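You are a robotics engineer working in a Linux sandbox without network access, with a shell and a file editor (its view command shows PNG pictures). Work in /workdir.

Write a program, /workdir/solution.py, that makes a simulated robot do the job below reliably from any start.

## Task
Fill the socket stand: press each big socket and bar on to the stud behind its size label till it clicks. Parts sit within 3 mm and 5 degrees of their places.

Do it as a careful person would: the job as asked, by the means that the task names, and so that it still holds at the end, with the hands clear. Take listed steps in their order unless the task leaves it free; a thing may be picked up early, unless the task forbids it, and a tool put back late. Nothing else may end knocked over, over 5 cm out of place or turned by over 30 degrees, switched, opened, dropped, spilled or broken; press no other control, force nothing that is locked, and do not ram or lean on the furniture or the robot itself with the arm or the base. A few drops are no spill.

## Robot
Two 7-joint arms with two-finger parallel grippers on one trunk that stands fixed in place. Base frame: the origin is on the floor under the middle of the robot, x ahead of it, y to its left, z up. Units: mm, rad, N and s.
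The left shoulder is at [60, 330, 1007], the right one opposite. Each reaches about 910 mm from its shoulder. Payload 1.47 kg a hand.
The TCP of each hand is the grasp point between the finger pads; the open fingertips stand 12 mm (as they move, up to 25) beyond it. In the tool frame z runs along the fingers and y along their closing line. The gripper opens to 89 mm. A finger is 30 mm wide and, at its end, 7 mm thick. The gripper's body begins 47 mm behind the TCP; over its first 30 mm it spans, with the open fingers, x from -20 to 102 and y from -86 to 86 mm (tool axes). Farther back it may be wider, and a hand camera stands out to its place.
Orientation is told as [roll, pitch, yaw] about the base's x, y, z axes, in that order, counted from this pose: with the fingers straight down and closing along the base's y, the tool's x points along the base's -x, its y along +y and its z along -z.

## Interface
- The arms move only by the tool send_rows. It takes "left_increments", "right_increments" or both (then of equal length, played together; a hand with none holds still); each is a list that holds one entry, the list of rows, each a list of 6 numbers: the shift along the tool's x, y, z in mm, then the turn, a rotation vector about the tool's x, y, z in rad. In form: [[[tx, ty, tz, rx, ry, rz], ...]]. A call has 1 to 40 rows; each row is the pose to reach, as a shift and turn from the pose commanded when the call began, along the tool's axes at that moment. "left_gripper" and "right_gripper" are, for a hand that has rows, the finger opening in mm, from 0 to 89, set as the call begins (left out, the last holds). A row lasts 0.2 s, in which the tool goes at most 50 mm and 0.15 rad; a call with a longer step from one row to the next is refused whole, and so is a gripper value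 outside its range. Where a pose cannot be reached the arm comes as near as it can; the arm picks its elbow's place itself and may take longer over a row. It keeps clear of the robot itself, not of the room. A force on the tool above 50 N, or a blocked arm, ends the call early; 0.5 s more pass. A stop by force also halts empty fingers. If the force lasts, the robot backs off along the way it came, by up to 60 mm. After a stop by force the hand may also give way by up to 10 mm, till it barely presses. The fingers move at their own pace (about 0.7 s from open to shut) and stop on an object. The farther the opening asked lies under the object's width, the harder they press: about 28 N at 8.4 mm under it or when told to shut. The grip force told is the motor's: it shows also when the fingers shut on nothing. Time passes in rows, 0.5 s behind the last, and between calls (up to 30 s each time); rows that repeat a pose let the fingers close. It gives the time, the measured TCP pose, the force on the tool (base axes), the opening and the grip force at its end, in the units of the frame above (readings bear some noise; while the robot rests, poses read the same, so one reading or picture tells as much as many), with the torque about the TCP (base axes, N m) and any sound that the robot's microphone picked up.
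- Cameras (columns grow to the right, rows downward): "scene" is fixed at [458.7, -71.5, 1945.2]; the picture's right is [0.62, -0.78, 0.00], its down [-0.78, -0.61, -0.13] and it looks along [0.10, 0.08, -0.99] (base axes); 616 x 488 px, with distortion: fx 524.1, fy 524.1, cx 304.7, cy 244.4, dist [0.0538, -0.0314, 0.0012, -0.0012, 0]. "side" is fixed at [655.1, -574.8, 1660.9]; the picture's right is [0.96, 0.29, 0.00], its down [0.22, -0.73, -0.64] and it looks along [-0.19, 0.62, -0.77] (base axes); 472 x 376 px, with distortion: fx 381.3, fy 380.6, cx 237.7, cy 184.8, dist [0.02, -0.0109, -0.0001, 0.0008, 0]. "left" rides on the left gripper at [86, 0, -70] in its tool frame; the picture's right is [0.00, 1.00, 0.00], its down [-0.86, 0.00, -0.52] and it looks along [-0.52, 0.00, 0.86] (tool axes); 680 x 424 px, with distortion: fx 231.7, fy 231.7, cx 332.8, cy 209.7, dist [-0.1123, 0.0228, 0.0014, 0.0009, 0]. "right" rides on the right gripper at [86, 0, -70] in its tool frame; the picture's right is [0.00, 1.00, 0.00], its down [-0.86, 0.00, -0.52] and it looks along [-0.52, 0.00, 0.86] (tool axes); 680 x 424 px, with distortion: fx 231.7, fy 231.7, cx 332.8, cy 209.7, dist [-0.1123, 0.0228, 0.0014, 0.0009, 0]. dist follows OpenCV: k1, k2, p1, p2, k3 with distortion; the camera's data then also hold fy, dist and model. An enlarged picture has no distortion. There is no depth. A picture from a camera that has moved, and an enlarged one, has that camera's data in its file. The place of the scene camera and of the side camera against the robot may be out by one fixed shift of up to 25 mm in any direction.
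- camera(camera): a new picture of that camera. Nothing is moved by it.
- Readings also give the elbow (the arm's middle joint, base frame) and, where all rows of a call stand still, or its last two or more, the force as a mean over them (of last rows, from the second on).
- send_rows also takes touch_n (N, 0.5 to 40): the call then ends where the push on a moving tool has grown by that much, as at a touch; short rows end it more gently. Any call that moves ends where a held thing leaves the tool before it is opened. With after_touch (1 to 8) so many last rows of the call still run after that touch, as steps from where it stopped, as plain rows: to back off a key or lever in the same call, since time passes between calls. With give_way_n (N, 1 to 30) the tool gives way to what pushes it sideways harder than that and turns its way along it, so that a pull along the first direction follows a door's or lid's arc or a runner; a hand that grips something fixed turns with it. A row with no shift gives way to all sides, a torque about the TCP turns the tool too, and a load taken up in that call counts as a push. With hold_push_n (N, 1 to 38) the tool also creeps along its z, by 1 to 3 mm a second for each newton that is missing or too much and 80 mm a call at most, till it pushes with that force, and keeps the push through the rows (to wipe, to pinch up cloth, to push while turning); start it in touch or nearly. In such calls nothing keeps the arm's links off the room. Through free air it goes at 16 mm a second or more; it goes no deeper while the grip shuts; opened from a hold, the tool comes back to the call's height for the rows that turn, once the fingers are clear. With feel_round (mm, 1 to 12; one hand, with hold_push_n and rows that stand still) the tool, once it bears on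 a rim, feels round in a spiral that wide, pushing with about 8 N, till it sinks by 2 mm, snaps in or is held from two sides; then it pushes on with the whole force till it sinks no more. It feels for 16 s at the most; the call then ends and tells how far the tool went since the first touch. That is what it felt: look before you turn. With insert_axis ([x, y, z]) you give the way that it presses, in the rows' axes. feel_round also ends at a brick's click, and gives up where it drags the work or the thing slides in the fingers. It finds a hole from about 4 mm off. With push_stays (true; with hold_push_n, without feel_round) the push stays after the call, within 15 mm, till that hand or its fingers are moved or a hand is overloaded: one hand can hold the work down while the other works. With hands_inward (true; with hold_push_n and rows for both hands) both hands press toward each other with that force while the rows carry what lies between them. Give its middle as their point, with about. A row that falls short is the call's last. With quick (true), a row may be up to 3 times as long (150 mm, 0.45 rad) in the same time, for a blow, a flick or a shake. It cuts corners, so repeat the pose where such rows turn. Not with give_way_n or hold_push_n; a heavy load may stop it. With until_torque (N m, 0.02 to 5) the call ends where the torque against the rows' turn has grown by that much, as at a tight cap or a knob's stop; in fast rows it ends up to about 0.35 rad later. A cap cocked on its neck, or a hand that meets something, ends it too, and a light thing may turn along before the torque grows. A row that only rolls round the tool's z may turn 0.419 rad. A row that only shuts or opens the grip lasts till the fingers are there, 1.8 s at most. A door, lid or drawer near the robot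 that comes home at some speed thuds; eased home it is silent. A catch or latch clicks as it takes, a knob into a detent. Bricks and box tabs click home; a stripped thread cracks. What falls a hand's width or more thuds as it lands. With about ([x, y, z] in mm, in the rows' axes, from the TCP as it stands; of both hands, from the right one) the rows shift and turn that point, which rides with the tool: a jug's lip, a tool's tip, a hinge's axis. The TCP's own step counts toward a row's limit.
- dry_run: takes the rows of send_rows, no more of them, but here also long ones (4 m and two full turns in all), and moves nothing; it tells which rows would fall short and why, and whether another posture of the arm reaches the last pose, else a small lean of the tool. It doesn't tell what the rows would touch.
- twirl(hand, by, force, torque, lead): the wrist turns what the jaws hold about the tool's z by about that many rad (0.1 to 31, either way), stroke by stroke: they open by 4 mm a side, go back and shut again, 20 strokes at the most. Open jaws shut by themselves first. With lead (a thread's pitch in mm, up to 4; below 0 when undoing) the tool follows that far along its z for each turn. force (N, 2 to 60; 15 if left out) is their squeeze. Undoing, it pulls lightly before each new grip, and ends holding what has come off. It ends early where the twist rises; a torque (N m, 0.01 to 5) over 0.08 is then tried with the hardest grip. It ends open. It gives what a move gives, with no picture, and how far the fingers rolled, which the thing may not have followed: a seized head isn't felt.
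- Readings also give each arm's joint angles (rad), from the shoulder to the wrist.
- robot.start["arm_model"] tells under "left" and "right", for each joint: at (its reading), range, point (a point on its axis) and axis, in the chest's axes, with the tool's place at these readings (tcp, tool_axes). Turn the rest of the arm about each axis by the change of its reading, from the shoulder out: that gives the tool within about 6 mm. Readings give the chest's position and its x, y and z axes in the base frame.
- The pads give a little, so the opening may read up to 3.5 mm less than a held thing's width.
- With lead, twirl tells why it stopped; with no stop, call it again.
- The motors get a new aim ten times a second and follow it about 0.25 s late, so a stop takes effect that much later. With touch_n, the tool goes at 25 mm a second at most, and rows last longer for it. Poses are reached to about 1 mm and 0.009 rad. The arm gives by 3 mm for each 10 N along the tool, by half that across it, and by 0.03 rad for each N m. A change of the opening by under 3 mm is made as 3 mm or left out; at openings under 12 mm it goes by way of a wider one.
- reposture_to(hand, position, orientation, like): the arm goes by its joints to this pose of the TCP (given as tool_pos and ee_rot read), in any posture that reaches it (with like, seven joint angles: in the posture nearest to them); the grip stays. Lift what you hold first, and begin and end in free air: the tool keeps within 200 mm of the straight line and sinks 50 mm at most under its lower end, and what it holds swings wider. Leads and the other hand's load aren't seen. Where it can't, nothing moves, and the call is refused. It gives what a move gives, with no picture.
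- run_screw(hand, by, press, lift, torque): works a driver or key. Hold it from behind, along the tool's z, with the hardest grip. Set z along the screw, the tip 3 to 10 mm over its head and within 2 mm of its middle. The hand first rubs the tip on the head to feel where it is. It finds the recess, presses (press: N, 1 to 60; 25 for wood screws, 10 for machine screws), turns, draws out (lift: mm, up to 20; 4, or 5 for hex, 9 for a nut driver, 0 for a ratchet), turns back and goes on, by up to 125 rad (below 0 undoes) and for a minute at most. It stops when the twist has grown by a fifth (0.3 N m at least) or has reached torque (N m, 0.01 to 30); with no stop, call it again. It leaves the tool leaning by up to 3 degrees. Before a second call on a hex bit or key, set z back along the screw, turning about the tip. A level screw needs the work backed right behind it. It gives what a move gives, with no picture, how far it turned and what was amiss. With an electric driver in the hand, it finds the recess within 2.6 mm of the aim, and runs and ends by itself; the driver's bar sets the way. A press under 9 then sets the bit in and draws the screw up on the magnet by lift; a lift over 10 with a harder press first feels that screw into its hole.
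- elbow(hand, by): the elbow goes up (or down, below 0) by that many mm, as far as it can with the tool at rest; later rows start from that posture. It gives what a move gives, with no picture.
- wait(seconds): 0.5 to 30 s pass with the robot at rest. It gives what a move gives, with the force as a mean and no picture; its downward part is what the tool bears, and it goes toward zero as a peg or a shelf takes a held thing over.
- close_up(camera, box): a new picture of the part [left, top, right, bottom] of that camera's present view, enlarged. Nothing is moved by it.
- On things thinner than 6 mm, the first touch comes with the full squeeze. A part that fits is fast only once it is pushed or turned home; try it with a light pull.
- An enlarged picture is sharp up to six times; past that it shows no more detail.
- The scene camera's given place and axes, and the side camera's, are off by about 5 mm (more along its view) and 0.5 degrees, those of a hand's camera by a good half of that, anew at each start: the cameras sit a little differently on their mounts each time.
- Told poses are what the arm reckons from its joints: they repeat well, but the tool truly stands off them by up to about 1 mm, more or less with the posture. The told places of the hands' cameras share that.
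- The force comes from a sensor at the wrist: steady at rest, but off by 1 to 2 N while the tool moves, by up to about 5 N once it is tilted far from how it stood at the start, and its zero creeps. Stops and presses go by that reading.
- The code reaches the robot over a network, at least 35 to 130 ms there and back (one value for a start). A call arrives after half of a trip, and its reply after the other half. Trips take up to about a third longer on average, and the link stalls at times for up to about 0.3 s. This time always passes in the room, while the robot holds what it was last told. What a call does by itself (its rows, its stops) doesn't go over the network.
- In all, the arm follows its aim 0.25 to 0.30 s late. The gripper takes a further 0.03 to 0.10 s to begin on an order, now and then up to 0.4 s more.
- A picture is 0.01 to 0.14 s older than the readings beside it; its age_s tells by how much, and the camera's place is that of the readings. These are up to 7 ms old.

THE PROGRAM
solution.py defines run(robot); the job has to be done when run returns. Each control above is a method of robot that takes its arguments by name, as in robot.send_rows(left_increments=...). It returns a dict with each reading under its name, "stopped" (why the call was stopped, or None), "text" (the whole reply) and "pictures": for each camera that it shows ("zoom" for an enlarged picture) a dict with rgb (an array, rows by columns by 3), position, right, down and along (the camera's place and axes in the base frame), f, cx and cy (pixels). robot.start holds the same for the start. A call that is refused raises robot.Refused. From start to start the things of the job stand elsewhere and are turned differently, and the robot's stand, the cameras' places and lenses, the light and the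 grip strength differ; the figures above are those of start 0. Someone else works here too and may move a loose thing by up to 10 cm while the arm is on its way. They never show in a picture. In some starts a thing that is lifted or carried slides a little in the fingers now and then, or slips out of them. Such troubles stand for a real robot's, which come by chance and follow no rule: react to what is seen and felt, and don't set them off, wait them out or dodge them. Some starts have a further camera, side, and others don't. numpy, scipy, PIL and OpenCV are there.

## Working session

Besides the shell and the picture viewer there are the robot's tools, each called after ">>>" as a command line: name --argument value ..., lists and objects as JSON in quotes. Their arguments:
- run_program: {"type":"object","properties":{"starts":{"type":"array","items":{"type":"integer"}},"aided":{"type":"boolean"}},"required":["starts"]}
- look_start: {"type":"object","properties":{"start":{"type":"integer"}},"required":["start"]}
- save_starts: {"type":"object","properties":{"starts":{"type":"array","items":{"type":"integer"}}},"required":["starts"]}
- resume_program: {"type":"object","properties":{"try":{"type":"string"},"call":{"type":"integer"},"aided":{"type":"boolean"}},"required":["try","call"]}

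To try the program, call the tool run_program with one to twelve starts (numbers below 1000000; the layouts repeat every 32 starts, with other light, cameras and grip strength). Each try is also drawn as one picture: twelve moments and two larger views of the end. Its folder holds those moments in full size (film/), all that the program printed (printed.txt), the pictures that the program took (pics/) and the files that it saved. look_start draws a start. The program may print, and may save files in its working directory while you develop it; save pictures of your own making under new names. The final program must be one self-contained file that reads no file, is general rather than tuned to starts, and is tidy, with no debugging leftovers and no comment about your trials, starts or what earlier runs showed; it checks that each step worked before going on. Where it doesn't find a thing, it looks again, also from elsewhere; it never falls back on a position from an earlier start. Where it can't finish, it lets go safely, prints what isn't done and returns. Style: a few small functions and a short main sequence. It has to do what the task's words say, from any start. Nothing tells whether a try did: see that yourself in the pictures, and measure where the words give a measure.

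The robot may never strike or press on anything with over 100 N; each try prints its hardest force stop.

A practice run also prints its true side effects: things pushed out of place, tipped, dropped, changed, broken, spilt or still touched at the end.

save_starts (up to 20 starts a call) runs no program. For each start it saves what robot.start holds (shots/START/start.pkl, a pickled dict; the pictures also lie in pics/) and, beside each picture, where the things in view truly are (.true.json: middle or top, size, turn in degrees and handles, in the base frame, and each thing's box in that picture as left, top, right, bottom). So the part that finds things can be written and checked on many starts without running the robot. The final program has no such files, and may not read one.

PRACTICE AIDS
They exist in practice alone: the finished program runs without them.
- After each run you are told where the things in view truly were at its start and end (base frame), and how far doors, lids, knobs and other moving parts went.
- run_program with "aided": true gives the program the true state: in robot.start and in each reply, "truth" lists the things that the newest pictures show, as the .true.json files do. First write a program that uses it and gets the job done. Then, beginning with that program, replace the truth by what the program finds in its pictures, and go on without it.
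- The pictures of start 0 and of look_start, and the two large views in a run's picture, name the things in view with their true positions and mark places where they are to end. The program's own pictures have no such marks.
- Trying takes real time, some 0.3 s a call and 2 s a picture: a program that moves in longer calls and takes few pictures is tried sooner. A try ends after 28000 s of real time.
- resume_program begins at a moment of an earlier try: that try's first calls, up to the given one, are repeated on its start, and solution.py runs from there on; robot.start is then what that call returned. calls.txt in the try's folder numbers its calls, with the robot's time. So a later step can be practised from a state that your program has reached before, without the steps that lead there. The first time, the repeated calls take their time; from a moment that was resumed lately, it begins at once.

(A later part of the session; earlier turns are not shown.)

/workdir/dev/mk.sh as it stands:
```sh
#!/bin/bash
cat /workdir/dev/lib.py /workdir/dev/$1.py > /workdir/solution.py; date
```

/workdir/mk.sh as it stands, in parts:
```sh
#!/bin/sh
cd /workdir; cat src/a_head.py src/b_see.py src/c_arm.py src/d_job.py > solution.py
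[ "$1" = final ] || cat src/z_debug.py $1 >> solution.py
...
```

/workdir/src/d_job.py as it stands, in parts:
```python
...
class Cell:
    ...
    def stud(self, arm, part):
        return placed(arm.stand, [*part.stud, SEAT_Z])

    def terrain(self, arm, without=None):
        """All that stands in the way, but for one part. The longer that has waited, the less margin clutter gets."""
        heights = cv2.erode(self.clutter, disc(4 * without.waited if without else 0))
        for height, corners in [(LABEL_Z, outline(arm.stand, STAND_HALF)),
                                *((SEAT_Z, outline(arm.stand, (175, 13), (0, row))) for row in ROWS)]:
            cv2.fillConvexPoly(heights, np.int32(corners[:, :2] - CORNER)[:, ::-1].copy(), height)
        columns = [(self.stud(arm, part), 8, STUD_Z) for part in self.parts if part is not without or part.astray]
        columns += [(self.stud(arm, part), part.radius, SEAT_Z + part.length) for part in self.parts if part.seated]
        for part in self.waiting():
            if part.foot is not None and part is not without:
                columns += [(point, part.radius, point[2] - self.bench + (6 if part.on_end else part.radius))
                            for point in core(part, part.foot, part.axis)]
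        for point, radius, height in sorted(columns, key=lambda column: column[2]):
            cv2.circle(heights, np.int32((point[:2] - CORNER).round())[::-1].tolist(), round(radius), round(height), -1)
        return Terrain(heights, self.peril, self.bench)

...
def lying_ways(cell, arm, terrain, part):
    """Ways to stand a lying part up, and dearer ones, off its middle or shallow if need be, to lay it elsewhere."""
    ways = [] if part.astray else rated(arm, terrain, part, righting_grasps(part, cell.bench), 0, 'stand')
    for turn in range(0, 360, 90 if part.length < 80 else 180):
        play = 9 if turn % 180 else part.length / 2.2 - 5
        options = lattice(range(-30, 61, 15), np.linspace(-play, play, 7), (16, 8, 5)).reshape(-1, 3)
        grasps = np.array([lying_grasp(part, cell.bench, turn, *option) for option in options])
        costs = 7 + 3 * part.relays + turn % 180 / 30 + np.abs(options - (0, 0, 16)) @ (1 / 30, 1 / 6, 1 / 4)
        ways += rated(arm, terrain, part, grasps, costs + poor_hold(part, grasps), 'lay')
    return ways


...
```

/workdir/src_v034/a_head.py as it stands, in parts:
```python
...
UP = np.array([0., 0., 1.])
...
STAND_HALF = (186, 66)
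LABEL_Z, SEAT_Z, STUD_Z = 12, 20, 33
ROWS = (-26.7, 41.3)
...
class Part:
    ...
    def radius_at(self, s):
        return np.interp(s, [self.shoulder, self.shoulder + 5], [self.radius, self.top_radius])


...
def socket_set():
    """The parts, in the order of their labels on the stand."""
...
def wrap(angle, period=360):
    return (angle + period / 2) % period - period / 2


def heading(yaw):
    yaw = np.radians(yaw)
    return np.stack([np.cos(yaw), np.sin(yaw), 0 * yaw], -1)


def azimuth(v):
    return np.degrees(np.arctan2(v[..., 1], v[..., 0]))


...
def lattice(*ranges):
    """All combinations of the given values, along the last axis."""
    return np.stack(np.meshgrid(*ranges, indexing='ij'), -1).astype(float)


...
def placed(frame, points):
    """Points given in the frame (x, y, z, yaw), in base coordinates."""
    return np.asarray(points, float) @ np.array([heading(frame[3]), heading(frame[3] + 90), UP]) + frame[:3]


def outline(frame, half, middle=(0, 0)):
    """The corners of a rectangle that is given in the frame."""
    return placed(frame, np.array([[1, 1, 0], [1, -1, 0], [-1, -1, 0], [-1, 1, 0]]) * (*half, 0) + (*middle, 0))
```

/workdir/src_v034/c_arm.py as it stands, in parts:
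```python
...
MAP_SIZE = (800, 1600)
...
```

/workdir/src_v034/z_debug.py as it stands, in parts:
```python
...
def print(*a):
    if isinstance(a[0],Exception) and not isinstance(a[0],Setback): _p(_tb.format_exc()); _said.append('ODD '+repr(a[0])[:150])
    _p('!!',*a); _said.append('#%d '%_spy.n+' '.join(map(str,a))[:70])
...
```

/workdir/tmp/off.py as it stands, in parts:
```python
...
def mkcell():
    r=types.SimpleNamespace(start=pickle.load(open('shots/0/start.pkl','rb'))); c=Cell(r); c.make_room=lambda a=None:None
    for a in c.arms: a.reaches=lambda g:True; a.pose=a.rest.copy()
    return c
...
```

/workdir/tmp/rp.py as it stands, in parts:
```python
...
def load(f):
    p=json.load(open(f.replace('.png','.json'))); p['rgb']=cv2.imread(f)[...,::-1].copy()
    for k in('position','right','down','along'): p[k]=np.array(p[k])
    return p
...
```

View /workdir/tmp/t1.png

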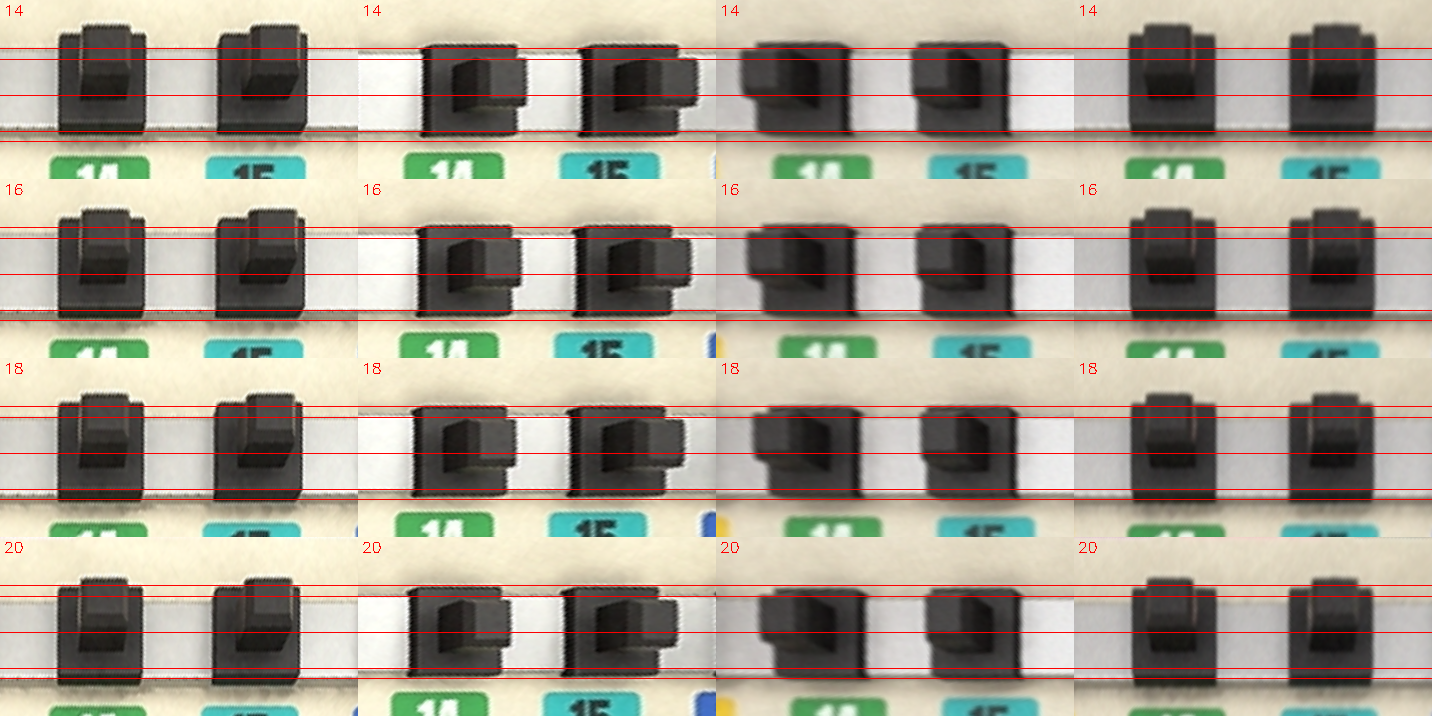

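```bash
cd /workdir && cat > tmp/rest.py <<'E'
import sys,pickle; sys.path.insert(0,'tmp'); from off import *
rng=np.random.default_rng(int(sys.argv[1])); out=[]
X,Y=np.moveaxis(lattice(np.arange(-300,300,.5),np.arange(-200,200,.5)),2,0)
base=np.where((abs(X)<186)&(abs(Y)<66),12.,0)
for r in ROWS: base[(abs(X)<175)&(abs(Y-r)<11)]=16
parts=socket_set()
for p in parts:
    d=np.maximum(abs(X-p.stud[0]),abs(Y-p.stud[1])); base[d<12]=20; base[d<6.35]=33
while len(out)<int(sys.argv[2]):
    order=np.r_[rng.permutation(8),8+rng.permutation(5),13,14]; k=rng.integers(15); p=parts[order[k]]; seated=list(order[:k]); H=base.copy()
    for j in seated: H[np.hypot(X-parts[j].stud[0],Y-parts[j].stud[1])<parts[j].radius]=20+parts[j].length
    s=np.r_[np.linspace(0,p.length,int(p.length/2.5))]; a=np.radians(np.arange(-90,91,15))
    S,A=np.meshgrid(s,a); R=p.radius_at(S); loc=np.stack([S-p.length/2,R*np.sin(A),-R*np.cos(A)],-1).reshape(-1,3)
    def height(q):
        M=Rotation.from_euler('yz',np.c_[-q[:,3],q[:,2]],degrees=True).as_matrix(); w=loc@M.transpose(0,2,1)
        i=np.clip(((w[...,0]+q[:,:1]+300)*2).round().astype(int),0,1199); j=np.clip(((w[...,1]+q[:,1:2]+200)*2).round().astype(int),0,799)
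        return (H[i,j]-w[...,2]).max(1)
    q=np.r_[p.stud[0]+rng.normal()*45,p.stud[1]*.5+rng.normal()*30,rng.uniform(0,360),0]; z=height(q[None])[0]
    for it in range(60):
        d=rng.normal(size=(80,4))*np.array([2,2,5,7])*rng.choice([.3,1,2],(80,1)); t=q+d; t[:,3]=t[:,3].clip(-60,60); h=height(t)
        fr=h+.12*np.hypot(d[:,0],d[:,1])+.12*abs(np.radians(d[:,2]))*p.length/4; b=fr.argmin()
        if fr[b]<z: q,z=t[b],h[b]
    if z>48 or z<p.radius+6: continue
    out.append((order[k],seated,np.r_[q[:2],z],q[2],q[3],np.r_[rng.uniform(490,635),rng.uniform(-40,175),900,rng.uniform(-99,-82)+180*(rng.random()<.2)]))
pickle.dump(out,open('tmp/rest%s.pkl'%sys.argv[1],'wb'))
E
cat > tmp/restplan.py <<'E'
import sys,pickle,glob; sys.path.insert(0,'tmp'); from off import *
import off
cases=[k for f in sorted(glob.glob('tmp/rest?.pkl')) for k in pickle.load(open(f,'rb'))]
c=mkcell(); c.clutter=np.zeros(MAP_SIZE,np.uint8); c.peril=c.clutter
def setup(k):
    i,seated,ctr,hd,sl,stand=k
    for a in c.arms: a.stand=stand
    for j,p in enumerate(c.parts): p.seated=j in seated; p.foot=c.stud(c.arms[0],p) if p.seated else None; p.axis=UP; p.astray=False; p.setbacks=p.waited=0
    p=c.parts[i]; p.axis=heading(hd+stand[3])*np.cos(np.radians(sl))+UP*np.sin(np.radians(sl)); p.foot=placed(stand,ctr)-p.axis*p.length/2; p.astray=True; p.setbacks=p.waited=4
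    return p
def best(p):
    T=c.terrain(c.arms[0],p); f=upright_ways if p.upright else overturned_ways if p.on_end else lying_ways
    return min((w for a in c.arms for w in f(c,a,T,p)),key=lambda w:w.cost,default=None)
if __name__=='__main__':
    res=[]
    for n,k in enumerate(cases[int(sys.argv[2])::2]):
        p=setup(k); w=best(p); res.append((2*n+int(sys.argv[2]),p.name,len(k[1]),k[2].round(),round(wrap(k[3],180)),round(k[4]),w and (round(w.cost),round(abs(wrap(w.grasp[3]-azimuth(p.axis),180))),w.grasp[4])))
    pickle.dump(res,open('tmp/rp_%s_%s.res'%tuple(sys.argv[1:3]),'wb'))
E
cat > tmp/rps.sh <<'E'
cd /workdir; export OMP_NUM_THREADS=1; python3 tmp/restplan.py $1 0 & python3 tmp/restplan.py $1 1; wait
python3 - <<F
import pickle,numpy as np
r=sorted(pickle.load(open('tmp/rp_$1_0.res','rb'))+pickle.load(open('tmp/rp_$1_1.res','rb')),key=lambda x:x[0])
b=[x for x in r if x[-1] is None]; print('$1',len(b),'blocked of',len(r),'short',sum(x[2]<8 for x in b),'/',sum(x[2]<8 for x in r),'cost>30',sum(x[-1][0]>30 for x in r if x[-1]),'end-to-end',sum(x[-1][1]>45 for x in r if x[-1]))
if '$2': [print(*x) for x in b]
F
E
export OMP_NUM_THREADS=1; time (python3 tmp/rest.py 0 100 & python3 tmp/rest.py 1 100; wait); time sh tmp/rps.sh now 1
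```

```text
now 34 blocked of 200 short 7 / 116 cost>30 2 end-to-end 87
10 12 5 [-96. -52.  23.] 28 -2 None
18 bar 75 13 [12. 77. 19.] -68 12 None
22 13 deep 9 [-156.    9.   23.] -28 -2 None
39 bar 75 13 [120.  33.  24.] 66 1 None
40 21 deep 10 [19.  6. 26.] -12 0 None
41 bar 75 13 [76. 24. 24.] 79 2 None
42 bar 75 13 [82. 26. 25.] -79 -7 None
44 19 deep 11 [-106.    6.   25.] -13 0 None
50 19 deep 8 [-54.   6.  25.] -12 0 None
58 15 4 [86.  7. 23.] -48 0 None
73 17 deep 12 [-82.  22.  27.] 73 -4 None
75 21 deep 10 [80.  6. 26.] 16 0 None
76 19 7 [84.  5. 25.] -62 0 None
77 17 deep 9 [-111.    7.   24.] -18 0 None
79 14 6 [51.  5. 23.] 38 0 None
86 15 4 [-6.  5. 23.] -55 0 None
88 bar 75 13 [13.  2. 22.] -13 -3 None
94 19 deep 10 [-22.   9.  25.] 13 0 None
97 bar 75 13 [73.  6. 22.] -13 -3 None
115 24 deep 11 [-65.   8.  28.] -13 0 None
129 14 6 [ 7.  4. 23.] 57 -2 None
134 17 deep 11 [-66.   7.  24.] -9 0 None
139 19 4 [ 92. -54.  25.] -33 0 None
141 bar 75 13 [86.  8. 22.] -5 -3 None
147 24 deep 9 [104.  12.  31.] 36 2 None
149 bar 75 13 [79. 22. 25.] 88 -7 None
151 bar 125 14 [134.   1.  22.] -8 -2 None
160 13 deep 11 [-80.  28.  26.] 67 -7 None
164 bar 75 13 [25. 71. 20.] 87 14 None
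176 21 deep 9 [-99.  14.  26.] 12 0 None
180 21 deep 11 [61.  7. 26.] 13 0 None
192 bar 125 14 [107.  -0.  22.] 6 -1 None
195 19 deep 11 [-81.  22.  28.] 69 4 None
196 bar 75 13 [111.  11.  22.] -1 -3 None
real	0m13.901s
user	0m26.107s
sys	0m0.287s

real	0m13.623s
user	0m25.234s
sys	0m0.743s
```

```bash
cd /workdir && cp -r src src_v037 && python3 - <<'E'
p='src/d_job.py'; s=open(p).read()
old='''        for height, corners in [(LABEL_Z, outline(arm.stand, STAND_HALF)),
                                *((SEAT_Z, outline(arm.stand, (175, 13), (0, row))) for row in ROWS)]:
'''
new='''        for height, half, middle in [(LABEL_Z, STAND_HALF, (0, 0)), *((RAIL_Z, (175, 11), (0, row)) for row in ROWS),
                                     *((SEAT_Z, (12, 12), part.stud) for part in self.parts)]:
            corners = outline(arm.stand, half, middle)
'''
assert old in s; open(p,'w').write(s.replace(old,new))
p='src/a_head.py'; s=open(p).read(); open(p,'w').write(s.replace("LABEL_Z, SEAT_Z, STUD_Z = 12, 20, 33","LABEL_Z, RAIL_Z, SEAT_Z, STUD_Z = 12, 16, 20, 33"))
E
sh tmp/rps.sh rail
sed -i 's/np.linspace(-play, play, 7), (16, 8, 5))/np.linspace(-play, play, 7), (16, 8, 5, 2))/' src/d_job.py; sh tmp/rps.sh d2 1
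```

```text
rail 31 blocked of 200 short 7 / 116 cost>30 1 end-to-end 90
d2 28 blocked of 200 short 6 / 116 cost>30 2 end-to-end 95
10 12 5 [-96. -52.  23.] 28 -2 None
18 bar 75 13 [12. 77. 19.] -68 12 None
22 13 deep 9 [-156.    9.   23.] -28 -2 None
39 bar 75 13 [120.  33.  24.] 66 1 None
40 21 deep 10 [19.  6. 26.] -12 0 None
41 bar 75 13 [76. 24. 24.] 79 2 None
42 bar 75 13 [82. 26. 25.] -79 -7 None
44 19 deep 11 [-106.    6.   25.] -13 0 None
58 15 4 [86.  7. 23.] -48 0 None
73 17 deep 12 [-82.  22.  27.] 73 -4 None
79 14 6 [51.  5. 23.] 38 0 None
86 15 4 [-6.  5. 23.] -55 0 None
88 bar 75 13 [13.  2. 22.] -13 -3 None
94 19 deep 10 [-22.   9.  25.] 13 0 None
97 bar 75 13 [73.  6. 22.] -13 -3 None
115 24 deep 11 [-65.   8.  28.] -13 0 None
129 14 6 [ 7.  4. 23.] 57 -2 None
134 17 deep 11 [-66.   7.  24.] -9 0 None
139 19 4 [ 92. -54.  25.] -33 0 None
147 24 deep 9 [104.  12.  31.] 36 2 None
149 bar 75 13 [79. 22. 25.] 88 -7 None
151 bar 125 14 [134.   1.  22.] -8 -2 None
160 13 deep 11 [-80.  28.  26.] 67 -7 None
164 bar 75 13 [25. 71. 20.] 87 14 None
180 21 deep 11 [61.  7. 26.] 13 0 None
192 bar 125 14 [107.  -0.  22.] 6 -1 None
195 19 deep 11 [-81.  22.  28.] 69 4 None
196 bar 75 13 [111.  11.  22.] -1 -3 None
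```

```bash
cd /workdir; ls; ls tmp | head -100; diff -r src src_v037; wc -l src/*; cat mk.sh
```

```text
__pycache__
dev
mk.sh
pics
runs
shots
solution.py
src
src_v015
src_v018
src_v021
src_v022
src_v023
src_v024
src_v031
src_v033
src_v034
src_v037
start0
tmp
a.png
b.png
b75.py
bartest.py
barviews.pkl
barviews.py
blacktest.py
blk.py
c_arm_2via.py
ca1.txt
ca2.txt
cal.png
cal.py
cal822.py
calall.py
calrob.py
cases.pkl
cases.py
ch.py
chg.py
cl.py
close.pkl
crop.py
cs
dbgplan.py
diffs.py
ev.sh
exp1.py
exp_drop.py
exp_elbow.py
final_026.py
final_033.py
final_034.py
final_037.py
geo.py
glob2.py
glob3.py
glob_.py
h40961.py
hand.py
hand2.py
hv.py
insp.py
lg.py
list_strays.py
m.png
m0.png
m1.png
o1
o2
off.py
old
own.py
own2.py
p0.out
p1.out
p1.txt
p2.txt
p_new.txt
p_old.txt
pl40961.py
pl40961b.py
pl638.py
plan32.out
plan32.py
prep.py
prep2.py
rank.py
re40961.py
re638.py
real_routes.py
rescue_plan.py
rest.py
rest0.pkl
rest1.pkl
restplan.py
routes.py
routes_before.png
rp.py
rp_d2_0.res
rp_d2_1.res
rp_now_0.res
rp_now_1.res
rp_rail_0.res
rp_rail_1.res
rps.sh
s.py
s2.py
s3.py
s40961.pkl
s638.pkl
sl.py
slidepairs.py
slides.pkl
slips.out
slips.py
st.py
st2.py
stray.py
sv.py
diff -r src/a_head.py src_v037/a_head.py
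22c22
< LABEL_Z, RAIL_Z, SEAT_Z, STUD_Z = 12, 16, 20, 33
---
> LABEL_Z, SEAT_Z, STUD_Z = 12, 20, 33
diff -r src/d_job.py src_v037/d_job.py
36,38c36,37
<         for height, half, middle in [(LABEL_Z, STAND_HALF, (0, 0)), *((RAIL_Z, (175, 11), (0, row)) for row in ROWS),
<                                      *((SEAT_Z, (12, 12), part.stud) for part in self.parts)]:
<             corners = outline(arm.stand, half, middle)
---
>         for height, corners in [(LABEL_Z, outline(arm.stand, STAND_HALF)),
>                                 *((SEAT_Z, outline(arm.stand, (175, 13), (0, row))) for row in ROWS)]:
403c402
<         options = lattice(range(-30, 61, 15), np.linspace(-play, play, 7), (16, 8, 5, 2)).reshape(-1, 3)
---
>         options = lattice(range(-30, 61, 15), np.linspace(-play, play, 7), (16, 8, 5)).reshape(-1, 3)
  130 src/a_head.py
  310 src/b_see.py
  328 src/c_arm.py
  665 src/d_job.py
  113 src/z_debug.py
 1546 total
#!/bin/sh
cd /workdir; cat src/a_head.py src/b_see.py src/c_arm.py src/d_job.py > solution.py
[ "$1" = final ] || cat src/z_debug.py $1 >> solution.py
python3 -m py_compile solution.py && wc -l solution.py
```

```bash
cd /workdir; cat src/a_head.py src/c_arm.py
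```

```text
"""Fills the socket stand: finds each socket and bar, stands it up if it lies, and presses it on its stud.

The stand is found by its labels and the parts by their coloured size bands, all with the hands' cameras.
After any setback the hands let go and the whole bench is looked over anew. The main sequence is at the end.

Lengths are in mm and angles in degrees. A hand's pose is (x, y, z, yaw, pitch): yaw is the compass
direction of its camera side, and a positive pitch points the fingers that way.
"""
import re
from dataclasses import dataclass, replace

import cv2
import numpy as np
from scipy.ndimage import maximum_filter1d
from scipy.optimize import least_squares
from scipy.spatial.transform import Rotation

UP = np.array([0., 0., 1.])

# The stand in its own frame: x along the rows, y from label to stud, z above the bench.
STAND_HALF = (186, 66)
LABEL_Z, RAIL_Z, SEAT_Z, STUD_Z = 12, 16, 20, 33
ROWS = (-26.7, 41.3)
LABEL_TO_STUD = 24.8
BAND = 13       # from a part's foot to the middle of its size band

WOOD = np.float32((165, 135, 100))     # the bench's colour, until a camera has measured it
# Colour of a size band, as shares of red, green and blue relative to the bench's colour.
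COLOURS = dict(red=(.53, .22, .25), orange=(.51, .33, .16), yellow=(.44, .42, .14), green=(.2, .48, .32),
               teal=(.13, .39, .48), blue=(.15, .26, .59), purple=(.315, .185, .5), pink=(.36, .255, .385))


@dataclass(eq=False)
class Part:
    """A socket or bar. Its foot is the middle of its drive end, and its axis points away from that."""
    name: str
    colour: str
    length: float
    radius: float
    top_radius: float
    shoulder: float         # how far from the foot it keeps its full radius
    stud: tuple
    foot: np.ndarray = None
    axis: np.ndarray = None
    yaw: float = 0.         # direction of a flat of its square drive
    seated: bool = False
    astray: bool = False    # fallen on to the stand or against something
    setbacks: int = 0
    waited: int = 0         # how often there was no clear way to take it
    relays: int = 0         # how often in a row it was only moved to another place

    def __post_init__(self):
        self.label = np.array([self.stud[0], self.stud[1] - LABEL_TO_STUD, LABEL_Z])
        self.label_half = 14 if self.length < 50 else 22
        self.is_bar = self.name.startswith('bar')
        self.rim = 6.5 if self.is_bar else self.top_radius
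        self.droop = 3.5 / (self.length - self.shoulder) if self.is_bar else 0     # its slope when it lies
        self.doubted = []       # where a closer look or the fingers did not find it
        self.fumbled = []       # grasps that did not get hold of it

    @property
    def upright(self):
        return self.axis[2] > .7

    @property
    def on_end(self):
        return abs(self.axis[2]) > .7

    def radius_at(self, s):
        return np.interp(s, [self.shoulder, self.shoulder + 5], [self.radius, self.top_radius])


class Setback(Exception):
    """A step did not go as planned."""


class Blocked(Exception):
    """A step cannot be planned as things stand."""


def socket_set():
    """The parts, in the order of their labels on the stand."""
    short = [(10, 'red', 11, 7.5), (12, 'orange', 11, 8.8), (13, 'yellow', 11, 9.4), (14, 'green', 11, 10),
             (15, 'teal', 11, 10.8), (17, 'blue', 12, 12), (19, 'purple', 13, 13), (22, 'white', 15, 15)]
    tall = [('13 deep', 'yellow', 77, 11, 9.7, 34), ('17 deep', 'blue', 77, 12, 12, 77),
            ('19 deep', 'purple', 77, 13, 13, 77), ('21 deep', 'pink', 77, 14, 14, 77),
            ('24 deep', 'black', 77, 16, 16, 77), ('bar 75', 'black', 75, 11, 8.3, 25),
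            ('bar 125', 'black', 125, 11, 8.3, 25)]
    return ([Part(str(size), colour, 38, radius, top, 22, (44 * k - 154, ROWS[0]))
             for k, (size, colour, radius, top) in enumerate(short)]
            + [Part(*row, (50 * k - 150, ROWS[1])) for k, row in enumerate(tall)])


def wrap(angle, period=360):
    return (angle + period / 2) % period - period / 2


def heading(yaw):
    yaw = np.radians(yaw)
    return np.stack([np.cos(yaw), np.sin(yaw), 0 * yaw], -1)


def azimuth(v):
    return np.degrees(np.arctan2(v[..., 1], v[..., 0]))


def unit(v):
    return v / (np.linalg.norm(v, axis=-1, keepdims=True) + 1e-9)


def lattice(*ranges):
    """All combinations of the given values, along the last axis."""
    return np.stack(np.meshgrid(*ranges, indexing='ij'), -1).astype(float)


def combine(places, *ranges):
    """Each of the places with each combination of the further values."""
    rest = lattice(*ranges).reshape(-1, len(ranges))
    return np.c_[np.repeat(places, len(rest), 0), np.tile(rest, (len(places), 1))]


def placed(frame, points):
    """Points given in the frame (x, y, z, yaw), in base coordinates."""
    return np.asarray(points, float) @ np.array([heading(frame[3]), heading(frame[3] + 90), UP]) + frame[:3]


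def outline(frame, half, middle=(0, 0)):
    """The corners of a rectangle that is given in the frame."""
    return placed(frame, np.array([[1, 1, 0], [1, -1, 0], [-1, -1, 0], [-1, 1, 0]]) * (*half, 0) + (*middle, 0))


# ---------------------------------------------------------------- the arm

REACH = 643         # from the shoulder to the wrist
NATURAL = [0, 0, 0, 1.6, 0, 1.6, 0]     # joint angles with the elbow up
CAMERA_AT = np.array([86., 0., -70.])   # in the tool's axes
CAMERA_AXES = np.array([[0, 1, 0], [-.8554, 0, -.518], [-.518, 0, .8554]])


def tool_axes(poses):
    """The tool's x, y and z as the columns of a matrix, for each pose."""
    poses = np.asarray(poses, float)
    angles = np.stack([-poses[..., 4], poses[..., 3]], -1)
    return Rotation.from_euler('yz', angles, degrees=True).as_matrix() * (1, -1, -1)


def raised(poses, by):
    return poses + np.array([0, 0, by, 0, 0])


def steps(corners, stride, turn):
    """Poses from corner to corner, at most that far apart."""
    poses = [corners[0]]
    for goal in corners[1:]:
        way = goal - poses[-1]
        count = int(max(np.linalg.norm(way[:3]) / stride, np.hypot(*way[3:]) / turn)) + 1
        poses.extend(np.linspace(poses[-1], goal, count + 1)[1:])
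    return np.array(poses)


def eye_poses(eyes, yaws, pitch):
    """The hand's poses that put its camera at the given places."""
    poses = np.c_[eyes, yaws, np.full(len(eyes), pitch, float)]
    poses[:, :3] -= tool_axes(poses) @ CAMERA_AT
    return poses


class Arm:
    """One arm with its hand and camera; pose is where it was last told to be."""

    def __init__(self, robot, side):
        self.robot, self.side, self.reading = robot, side, robot.start
        sign = 1 if side == 'left' else -1
        self.shoulder = np.array([60., 330 * sign, 1007])
        self.rest = np.array([360., 480 * sign, 1180, 0, 0])
        self.lens = robot.start['pictures'][side]
        self.mount = np.zeros(6)    # the camera's error, found by calibration
        self.wood = WOOD
        self.stand = None           # the stand's frame as this arm sees it
        self.gap, self.clicked = 89, False
        tcp = np.array(self.reading[side + '_tool_pos'])
        self.pose = np.r_[tcp, self.bearing(tcp) + sign * np.degrees(self.joints()[6]), 0]
        self.settle()

    def bearing(self, points):
        return azimuth(points[..., :2] - self.shoulder[:2])

    def unwound(self, poses):
        """The same poses, each with the yaw that lies within the wrist's range."""
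        poses = np.array(poses, float)
        bearing = self.bearing(poses)
        poses[..., 3] = bearing + wrap(poses[..., 3] - bearing)
        return poses

    def wrist(self, poses):
        """Where the forearm ends: 247 mm behind the TCP and 76 mm to the shoulder's side."""
        along = tool_axes(poses)[..., 2]
        flange = poses[..., :3] - 247 * along
        back = self.shoulder - flange
        return flange + 76 * unit(back - (back * along).sum(-1, keepdims=True) * along)

    def forearm_roll(self, poses):
        """How far the forearm must roll to point the hand, with the elbow straight up."""
        wrist = self.wrist(poses) - self.shoulder
        span, out = np.linalg.norm(wrist, axis=-1), heading(azimuth(wrist))
        slope = np.arcsin(wrist[..., 2] / span) - np.arccos(np.minimum((span ** 2 + 34700) / (702 * span), 1)) - .22
        along = tool_axes(poses)[..., 2]
        under = (along * out).sum(-1) * np.sin(slope) - along[..., 2] * np.cos(slope)
        return np.degrees(np.arctan2(np.abs(np.cross(out, along)[..., 2]), under))

    def strain(self, poses):
        """How awkward each pose is for the arm; infinite beyond its reach."""
        span = np.linalg.norm(self.wrist(poses) - self.shoulder, axis=-1)
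        twist = np.abs(poses[..., 3] - self.bearing(poses))
        cost = ((twist / 110) ** 2 + (np.maximum(self.forearm_roll(poses) - 70, 0) / 25) ** 2
                + (np.maximum(span - 590, 0) / 35) ** 2 + (np.maximum(330 - span, 0) / 50) ** 2)
        return np.where((span < REACH) & (twist < 150), cost, np.inf)

    def joints(self):
        return self.reading[self.side + '_joint angles']

    def cramped(self):
        """Whether the joints have wandered from their natural posture."""
        return abs(self.joints()[2]) > 1 or abs(self.joints()[4]) > 2 or self.joints()[5] < 0

    def lift_elbow(self):
        """Brings the elbow back up where it has swung aside."""
        for limit in (.45, .6, .75):
            if abs(self.joints()[2]) > limit:
                self.reading = self.call('elbow', hand=self.side, by=150)
                self.settle()

    def eased(self, poses):
        """The same poses, drawn towards the shoulder as far as is needed to reach them."""
        wrist = self.wrist(poses) - self.shoulder
        excess = np.hypot(wrist[:, 0], wrist[:, 1]) - np.sqrt(np.maximum(REACH ** 2 - wrist[:, 2] ** 2, 0))
        return poses - np.c_[np.maximum(excess, 0)[:, None] * unit(wrist[:, :2]), np.zeros((len(poses), 3))]

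    def measured_axes(self):
        return Rotation.from_euler('xyz', self.reading[self.side + '_ee_rot']).as_matrix() * (-1, 1, -1)

    def measured(self):
        axes = self.measured_axes()
        yaw = self.pose[3] + wrap(azimuth(axes[:, 1]) + 90 - self.pose[3])
        return np.r_[self.reading[self.side + '_tool_pos'], yaw, np.degrees(np.arctan2(axes[2, 0], -axes[2, 2]))]

    def settle(self):
        """Counts the next rows from where the hand is, as the robot does after a stop."""
        self.pose, self.axes = self.measured(), self.measured_axes()

    def force(self):
        return np.array(self.reading[self.side + '_contact_force'])

    def opening(self):
        return self.reading[self.side + '_finger_gap']

    def call(self, name, **arguments):
        reply = getattr(self.robot, name)(**arguments)
        self.clicked |= bool(re.search('snap|click', str(reply.get('heard'))))
        return reply

    def rows(self, poses):
        """The poses as the robot takes them: shifts and turns in the tool's present axes."""
        turns = Rotation.from_matrix(self.axes.T @ tool_axes(poses)).as_rotvec()
        return {self.side + '_increments': [np.c_[(poses[:, :3] - self.pose[:3]) @ self.axes, turns].tolist()]}

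    def reaches(self, goals):
        poses = steps(np.vstack([self.pose, goals]), 400, 80)[1:]
        return 'every row is in reach' in self.call('dry_run', **self.rows(poses))['text']

    def move(self, goals, stride=38, gap=None, **options):
        """Goes straight through the poses, stride mm a row; gives the reason if it was stopped on the way."""
        if gap is not None:
            self.gap = options[self.side + '_gripper'] = float(np.clip(gap, 0, 89))
        poses = self.eased(steps(np.vstack([self.pose, goals]), stride, 7.5)[1:])
        for first in range(0, len(poses), 20):
            rows = np.pad(poses[first:first + 20], ((0, 2), (0, 0)), 'edge')
            self.reading = self.call('send_rows', **self.rows(rows), **options)
            self.pose, self.axes = rows[-1], tool_axes(rows[-1])
            short = np.linalg.norm(self.measured()[:3] - self.pose[:3]) > 5 + np.linalg.norm(self.force())
            stopped = self.reading['stopped'] or ('out of reach' if short else None)
            if stopped:
                self.settle()
                return stopped
            if stride > 10 and len(poses) > 3:
                self.lift_elbow()
        return None

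    def go(self, goals, **options):
        """A move that has to get there."""
        stopped = self.move(goals, **options)
        if stopped:
            raise Setback(f'the {self.side} arm was stopped: {stopped}')

    def rise(self, height):
        if self.pose[2] < height:
            self.go(raised(self.pose, height - self.pose[2]))

    def park(self, height):
        self.move(raised(self.pose, max(height - self.pose[2], 0)))
        if self.move(self.rest) or self.cramped():
            self.reading = self.call('reposture_to', hand=self.side, position=self.rest[:3].tolist(),
                                     orientation=[0, 0, np.pi], like=NATURAL)
            self.pose = self.rest
            self.settle()

    def holding(self):
        return self.gap == 0 and self.opening() > 6

    def set_gap(self, gap):
        return self.move(self.pose, gap=gap)

    def look(self, point, zoom):
        """An enlarged picture round a point."""
        pose, lens = self.measured(), self.lens
        ray = CAMERA_AXES @ ((point - pose[:3]) @ tool_axes(pose) - CAMERA_AT)
        matrix = np.array([[lens['f'], 0, lens['cx']], [0, lens['f'], lens['cy']], [0, 0, 1]])
        pixel = cv2.projectPoints(ray[None], np.zeros(3), np.zeros(3), matrix, np.array(lens['dist'], float))[0].ravel()
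        size = np.array(lens['rgb'].shape[1::-1])
        half = size / 2 / zoom
        pixel = np.clip(pixel, half, size - half)
        box = np.r_[pixel - half, pixel + half].round().astype(int).tolist()
        return View(self.call('close_up', camera=self.side, box=box)['pictures']['zoom'], self.mount, self.wood)


@dataclass
class Grip:
    """How a part sits in a hand that is at yaw 0 and at this pitch."""
    foot: np.ndarray    # from the TCP
    axis: np.ndarray
    turn: float         # the part's yaw less the hand's
    pitch: float

    @classmethod
    def of(cls, part, pose):
        back = Rotation.from_euler('z', -pose[3], degrees=True)
        return cls(back.apply(part.foot - pose[:3]), back.apply(part.axis), part.yaw - pose[3], pose[4])

    def levelled(self, upright):
        """The same grip, told at the pitch that makes the part stand upright or lie flat."""
        lean = np.degrees(np.arctan2(self.axis[0], self.axis[2]))
        by = lean if upright else wrap(self.pitch + lean + 75, 180) + 15 - self.pitch if abs(self.axis[1]) < .7 else 0
        turn = Rotation.from_euler('y', -by, degrees=True)
        return Grip(turn.apply(self.foot), turn.apply(self.axis), self.turn, self.pitch + by)

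    def width(self, part):
        return part.length if abs(self.axis[1]) > .7 else 2 * part.radius

    def poses(self, feet, yaws):
        """The hand's poses that bring the part's foot to the given places."""
        yaws = np.asarray(yaws, float)
        offsets = self.foot[0] * heading(yaws) + self.foot[1] * heading(yaws + 90) + self.foot[2] * UP
        return np.c_[feet - offsets, yaws, np.full(len(yaws), self.pitch)]

    def points(self, part):
        """Points on the hand and the part, in the tool's axes."""
        ring = np.array([[0, 0, 0], [1, 0, 0], [-1, 0, 0], [0, 1, 0], [0, -1, 0], [0, 0, -1]]) * part.radius
        line = self.foot + np.linspace(0, part.length, 6)[:, None] * self.axis
        points = (line[:, None] + ring[:5 if self.axis[2] > .7 else 6]).reshape(-1, 3)
        return np.vstack([hand_points(self.width(part)), points @ tool_axes([0, 0, 0, 0, self.pitch])])


# ---------------------------------------------------------------- keeping clear

def fingertip(gap):
    """How far the fingers reach beyond the TCP."""
    return 25 - ((gap - 16) / 20) ** 2


def hand_points(gap):
    """Points on the fingers, their links, the gripper's body and the camera, in the tool's axes."""
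    inner = gap / 2
    tip = fingertip(gap - 12)
    link = np.linspace((inner + 15, tip - 47), (59 + gap / 3, -48), 5)
    finger = [lattice([-15, -7, 0, 7, 15], [inner, inner + 7], tip - np.array([0, 15, 30, 42])),
              lattice([-9, 0, 9], [inner + 15], [tip - 11, tip - 29]), *(np.c_[np.full(5, x), link] for x in (-8, 8))]
    body = [lattice(sides, np.linspace(-55, 55, 8), heights) for sides, heights in
            (((-20, 0, 20), [-47]), ((-24, 24), [-58]), ((-27, 27), [-69]), ((-30, 30), (-80, -97, -115)))]
    camera = [lattice(np.linspace(40, 102, 5), [-16, 0, 16], [-66]), lattice([118], [-16, 0, 16], [-88])]
    other = [points * (1, -1, 1) for points in finger]
    return np.vstack([points.reshape(-1, 3) for points in finger + other + body + camera])


CORNER = np.array([200, -800])      # of all maps of the bench, which have 1 mm a cell
MAP_SIZE = (800, 1600)


def look_up(chart, points):
    """A map's values under the points."""
    cells = np.clip((points[..., :2] - CORNER).round().astype(int), 0, np.array(MAP_SIZE) - 1)
    return chart[cells[..., 0], cells[..., 1]]


def disc(radius):
    return cv2.getStructuringElement(cv2.MORPH_ELLIPSE, (2 * radius + 1,) * 2)


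def distances(mask):
    """How far each cell of a map is from the nearest one outside the mask."""
    return cv2.distanceTransform(np.uint8(mask), cv2.DIST_L2, 3)


class Terrain:
    """Heights of all that is on the bench, grown by several margins."""
    MARGINS = (1, 3, 5, 8, 12)
    COSTS = np.array([np.inf, 12, 4, 1.5, .5, 0])

    def __init__(self, heights, peril, bench):
        self.heights, self.peril, self.bench = heights, peril, bench
        self.layers = [np.where(layer > 0, layer + margin, 0) for margin in self.MARGINS
                       for layer in [cv2.dilate(heights, disc(margin))]]
        self.wide = cv2.dilate(heights, np.ones((101, 101)))
        self.ceiling = np.maximum(self.layers[3], 17)

    def overlaps(self, arm, poses, points, layer):
        """By how much the hand or the wrist would have to rise at each pose to clear a layer."""
        axes = tool_axes(poses)
        hand = poses[:, None, :3] + points @ axes.transpose(0, 2, 1)
        wrist = arm.wrist(poses)
        links = np.stack([poses[:, :3] - 150 * axes[..., 2], poses[:, :3] - 220 * axes[..., 2], wrist,
                          *(wrist + out * unit(arm.shoulder + 200 * UP - wrist) for out in (80, 160))], 1)
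        return [self.bench + np.maximum((look_up(chart, hand) - hand[..., 2]).max(1),
                                        (look_up(self.wide, links) + 55 - links[..., 2]).max(1)) for chart in layer]

    def crowding(self, arm, poses, points):
        """How close things are to the hand at each pose, as a cost; infinite where it would touch."""
        return self.COSTS[(np.array(self.overlaps(arm, poses, points, self.layers)) < -.5).sum(0)]

    def levels(self, arm, poses, points):
        """How high the TCP has to be at each pose to pass well over what is below."""
        return poses[:, 2] + self.overlaps(arm, poses, points, [self.ceiling])[0] + 11

    def low_route(self, arm, start, goal, points):
        """Poses that carry a part low and where a fall would do little harm, rising only to clear what is below."""
        def corners(vias):
            ways = np.tile(np.vstack([np.linspace(start, goal, 4), goal]), (len(vias), 1, 1))
            ways[:, 1:4, :2] = vias.reshape(-1, 3, 2)
            return ways

        def score(vias, _):
            ways = corners(vias)
            poses = np.linspace(ways[:, :-1], ways[:, 1:], 13)
            levels = self.levels(arm, poses.reshape(-1, 5), points).reshape(poses.shape[:3])
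            harm = (1 + look_up(self.peril, poses) + 6 * (look_up(self.layers[-1], poses) > 0)
                    + maximum_filter1d(levels - levels.min(), 3, axis=0) / 3)
            strain = np.minimum(arm.strain(raised(poses[::4], 40).reshape(-1, 5)), 100).reshape(4, -1, 4).max((0, 2))
            return -(harm.mean(0) * np.linalg.norm(np.diff(ways[..., :2], axis=1), axis=2)).sum(1) - 30 * strain

        _, vias = climb(score, np.linspace(start[:2], goal[:2], 5)[1:4].ravel(), np.full(6, 90), range(9))
        way = steps(corners(vias[None])[0], 19, 7)
        way[:, 2] = maximum_filter1d(np.r_[self.levels(arm, way[:-1], points), goal[2]], 5)
        return np.vstack([way, goal])

    def hides(self, eyes, point):
        """Whether something stands between the point and each of the eyes."""
        rays = point + np.linspace(0, 1, 100)[:, None, None] * (eyes - point)
        return (look_up(self.layers[1], rays) + self.bench > rays[..., 2]).any(0)
```

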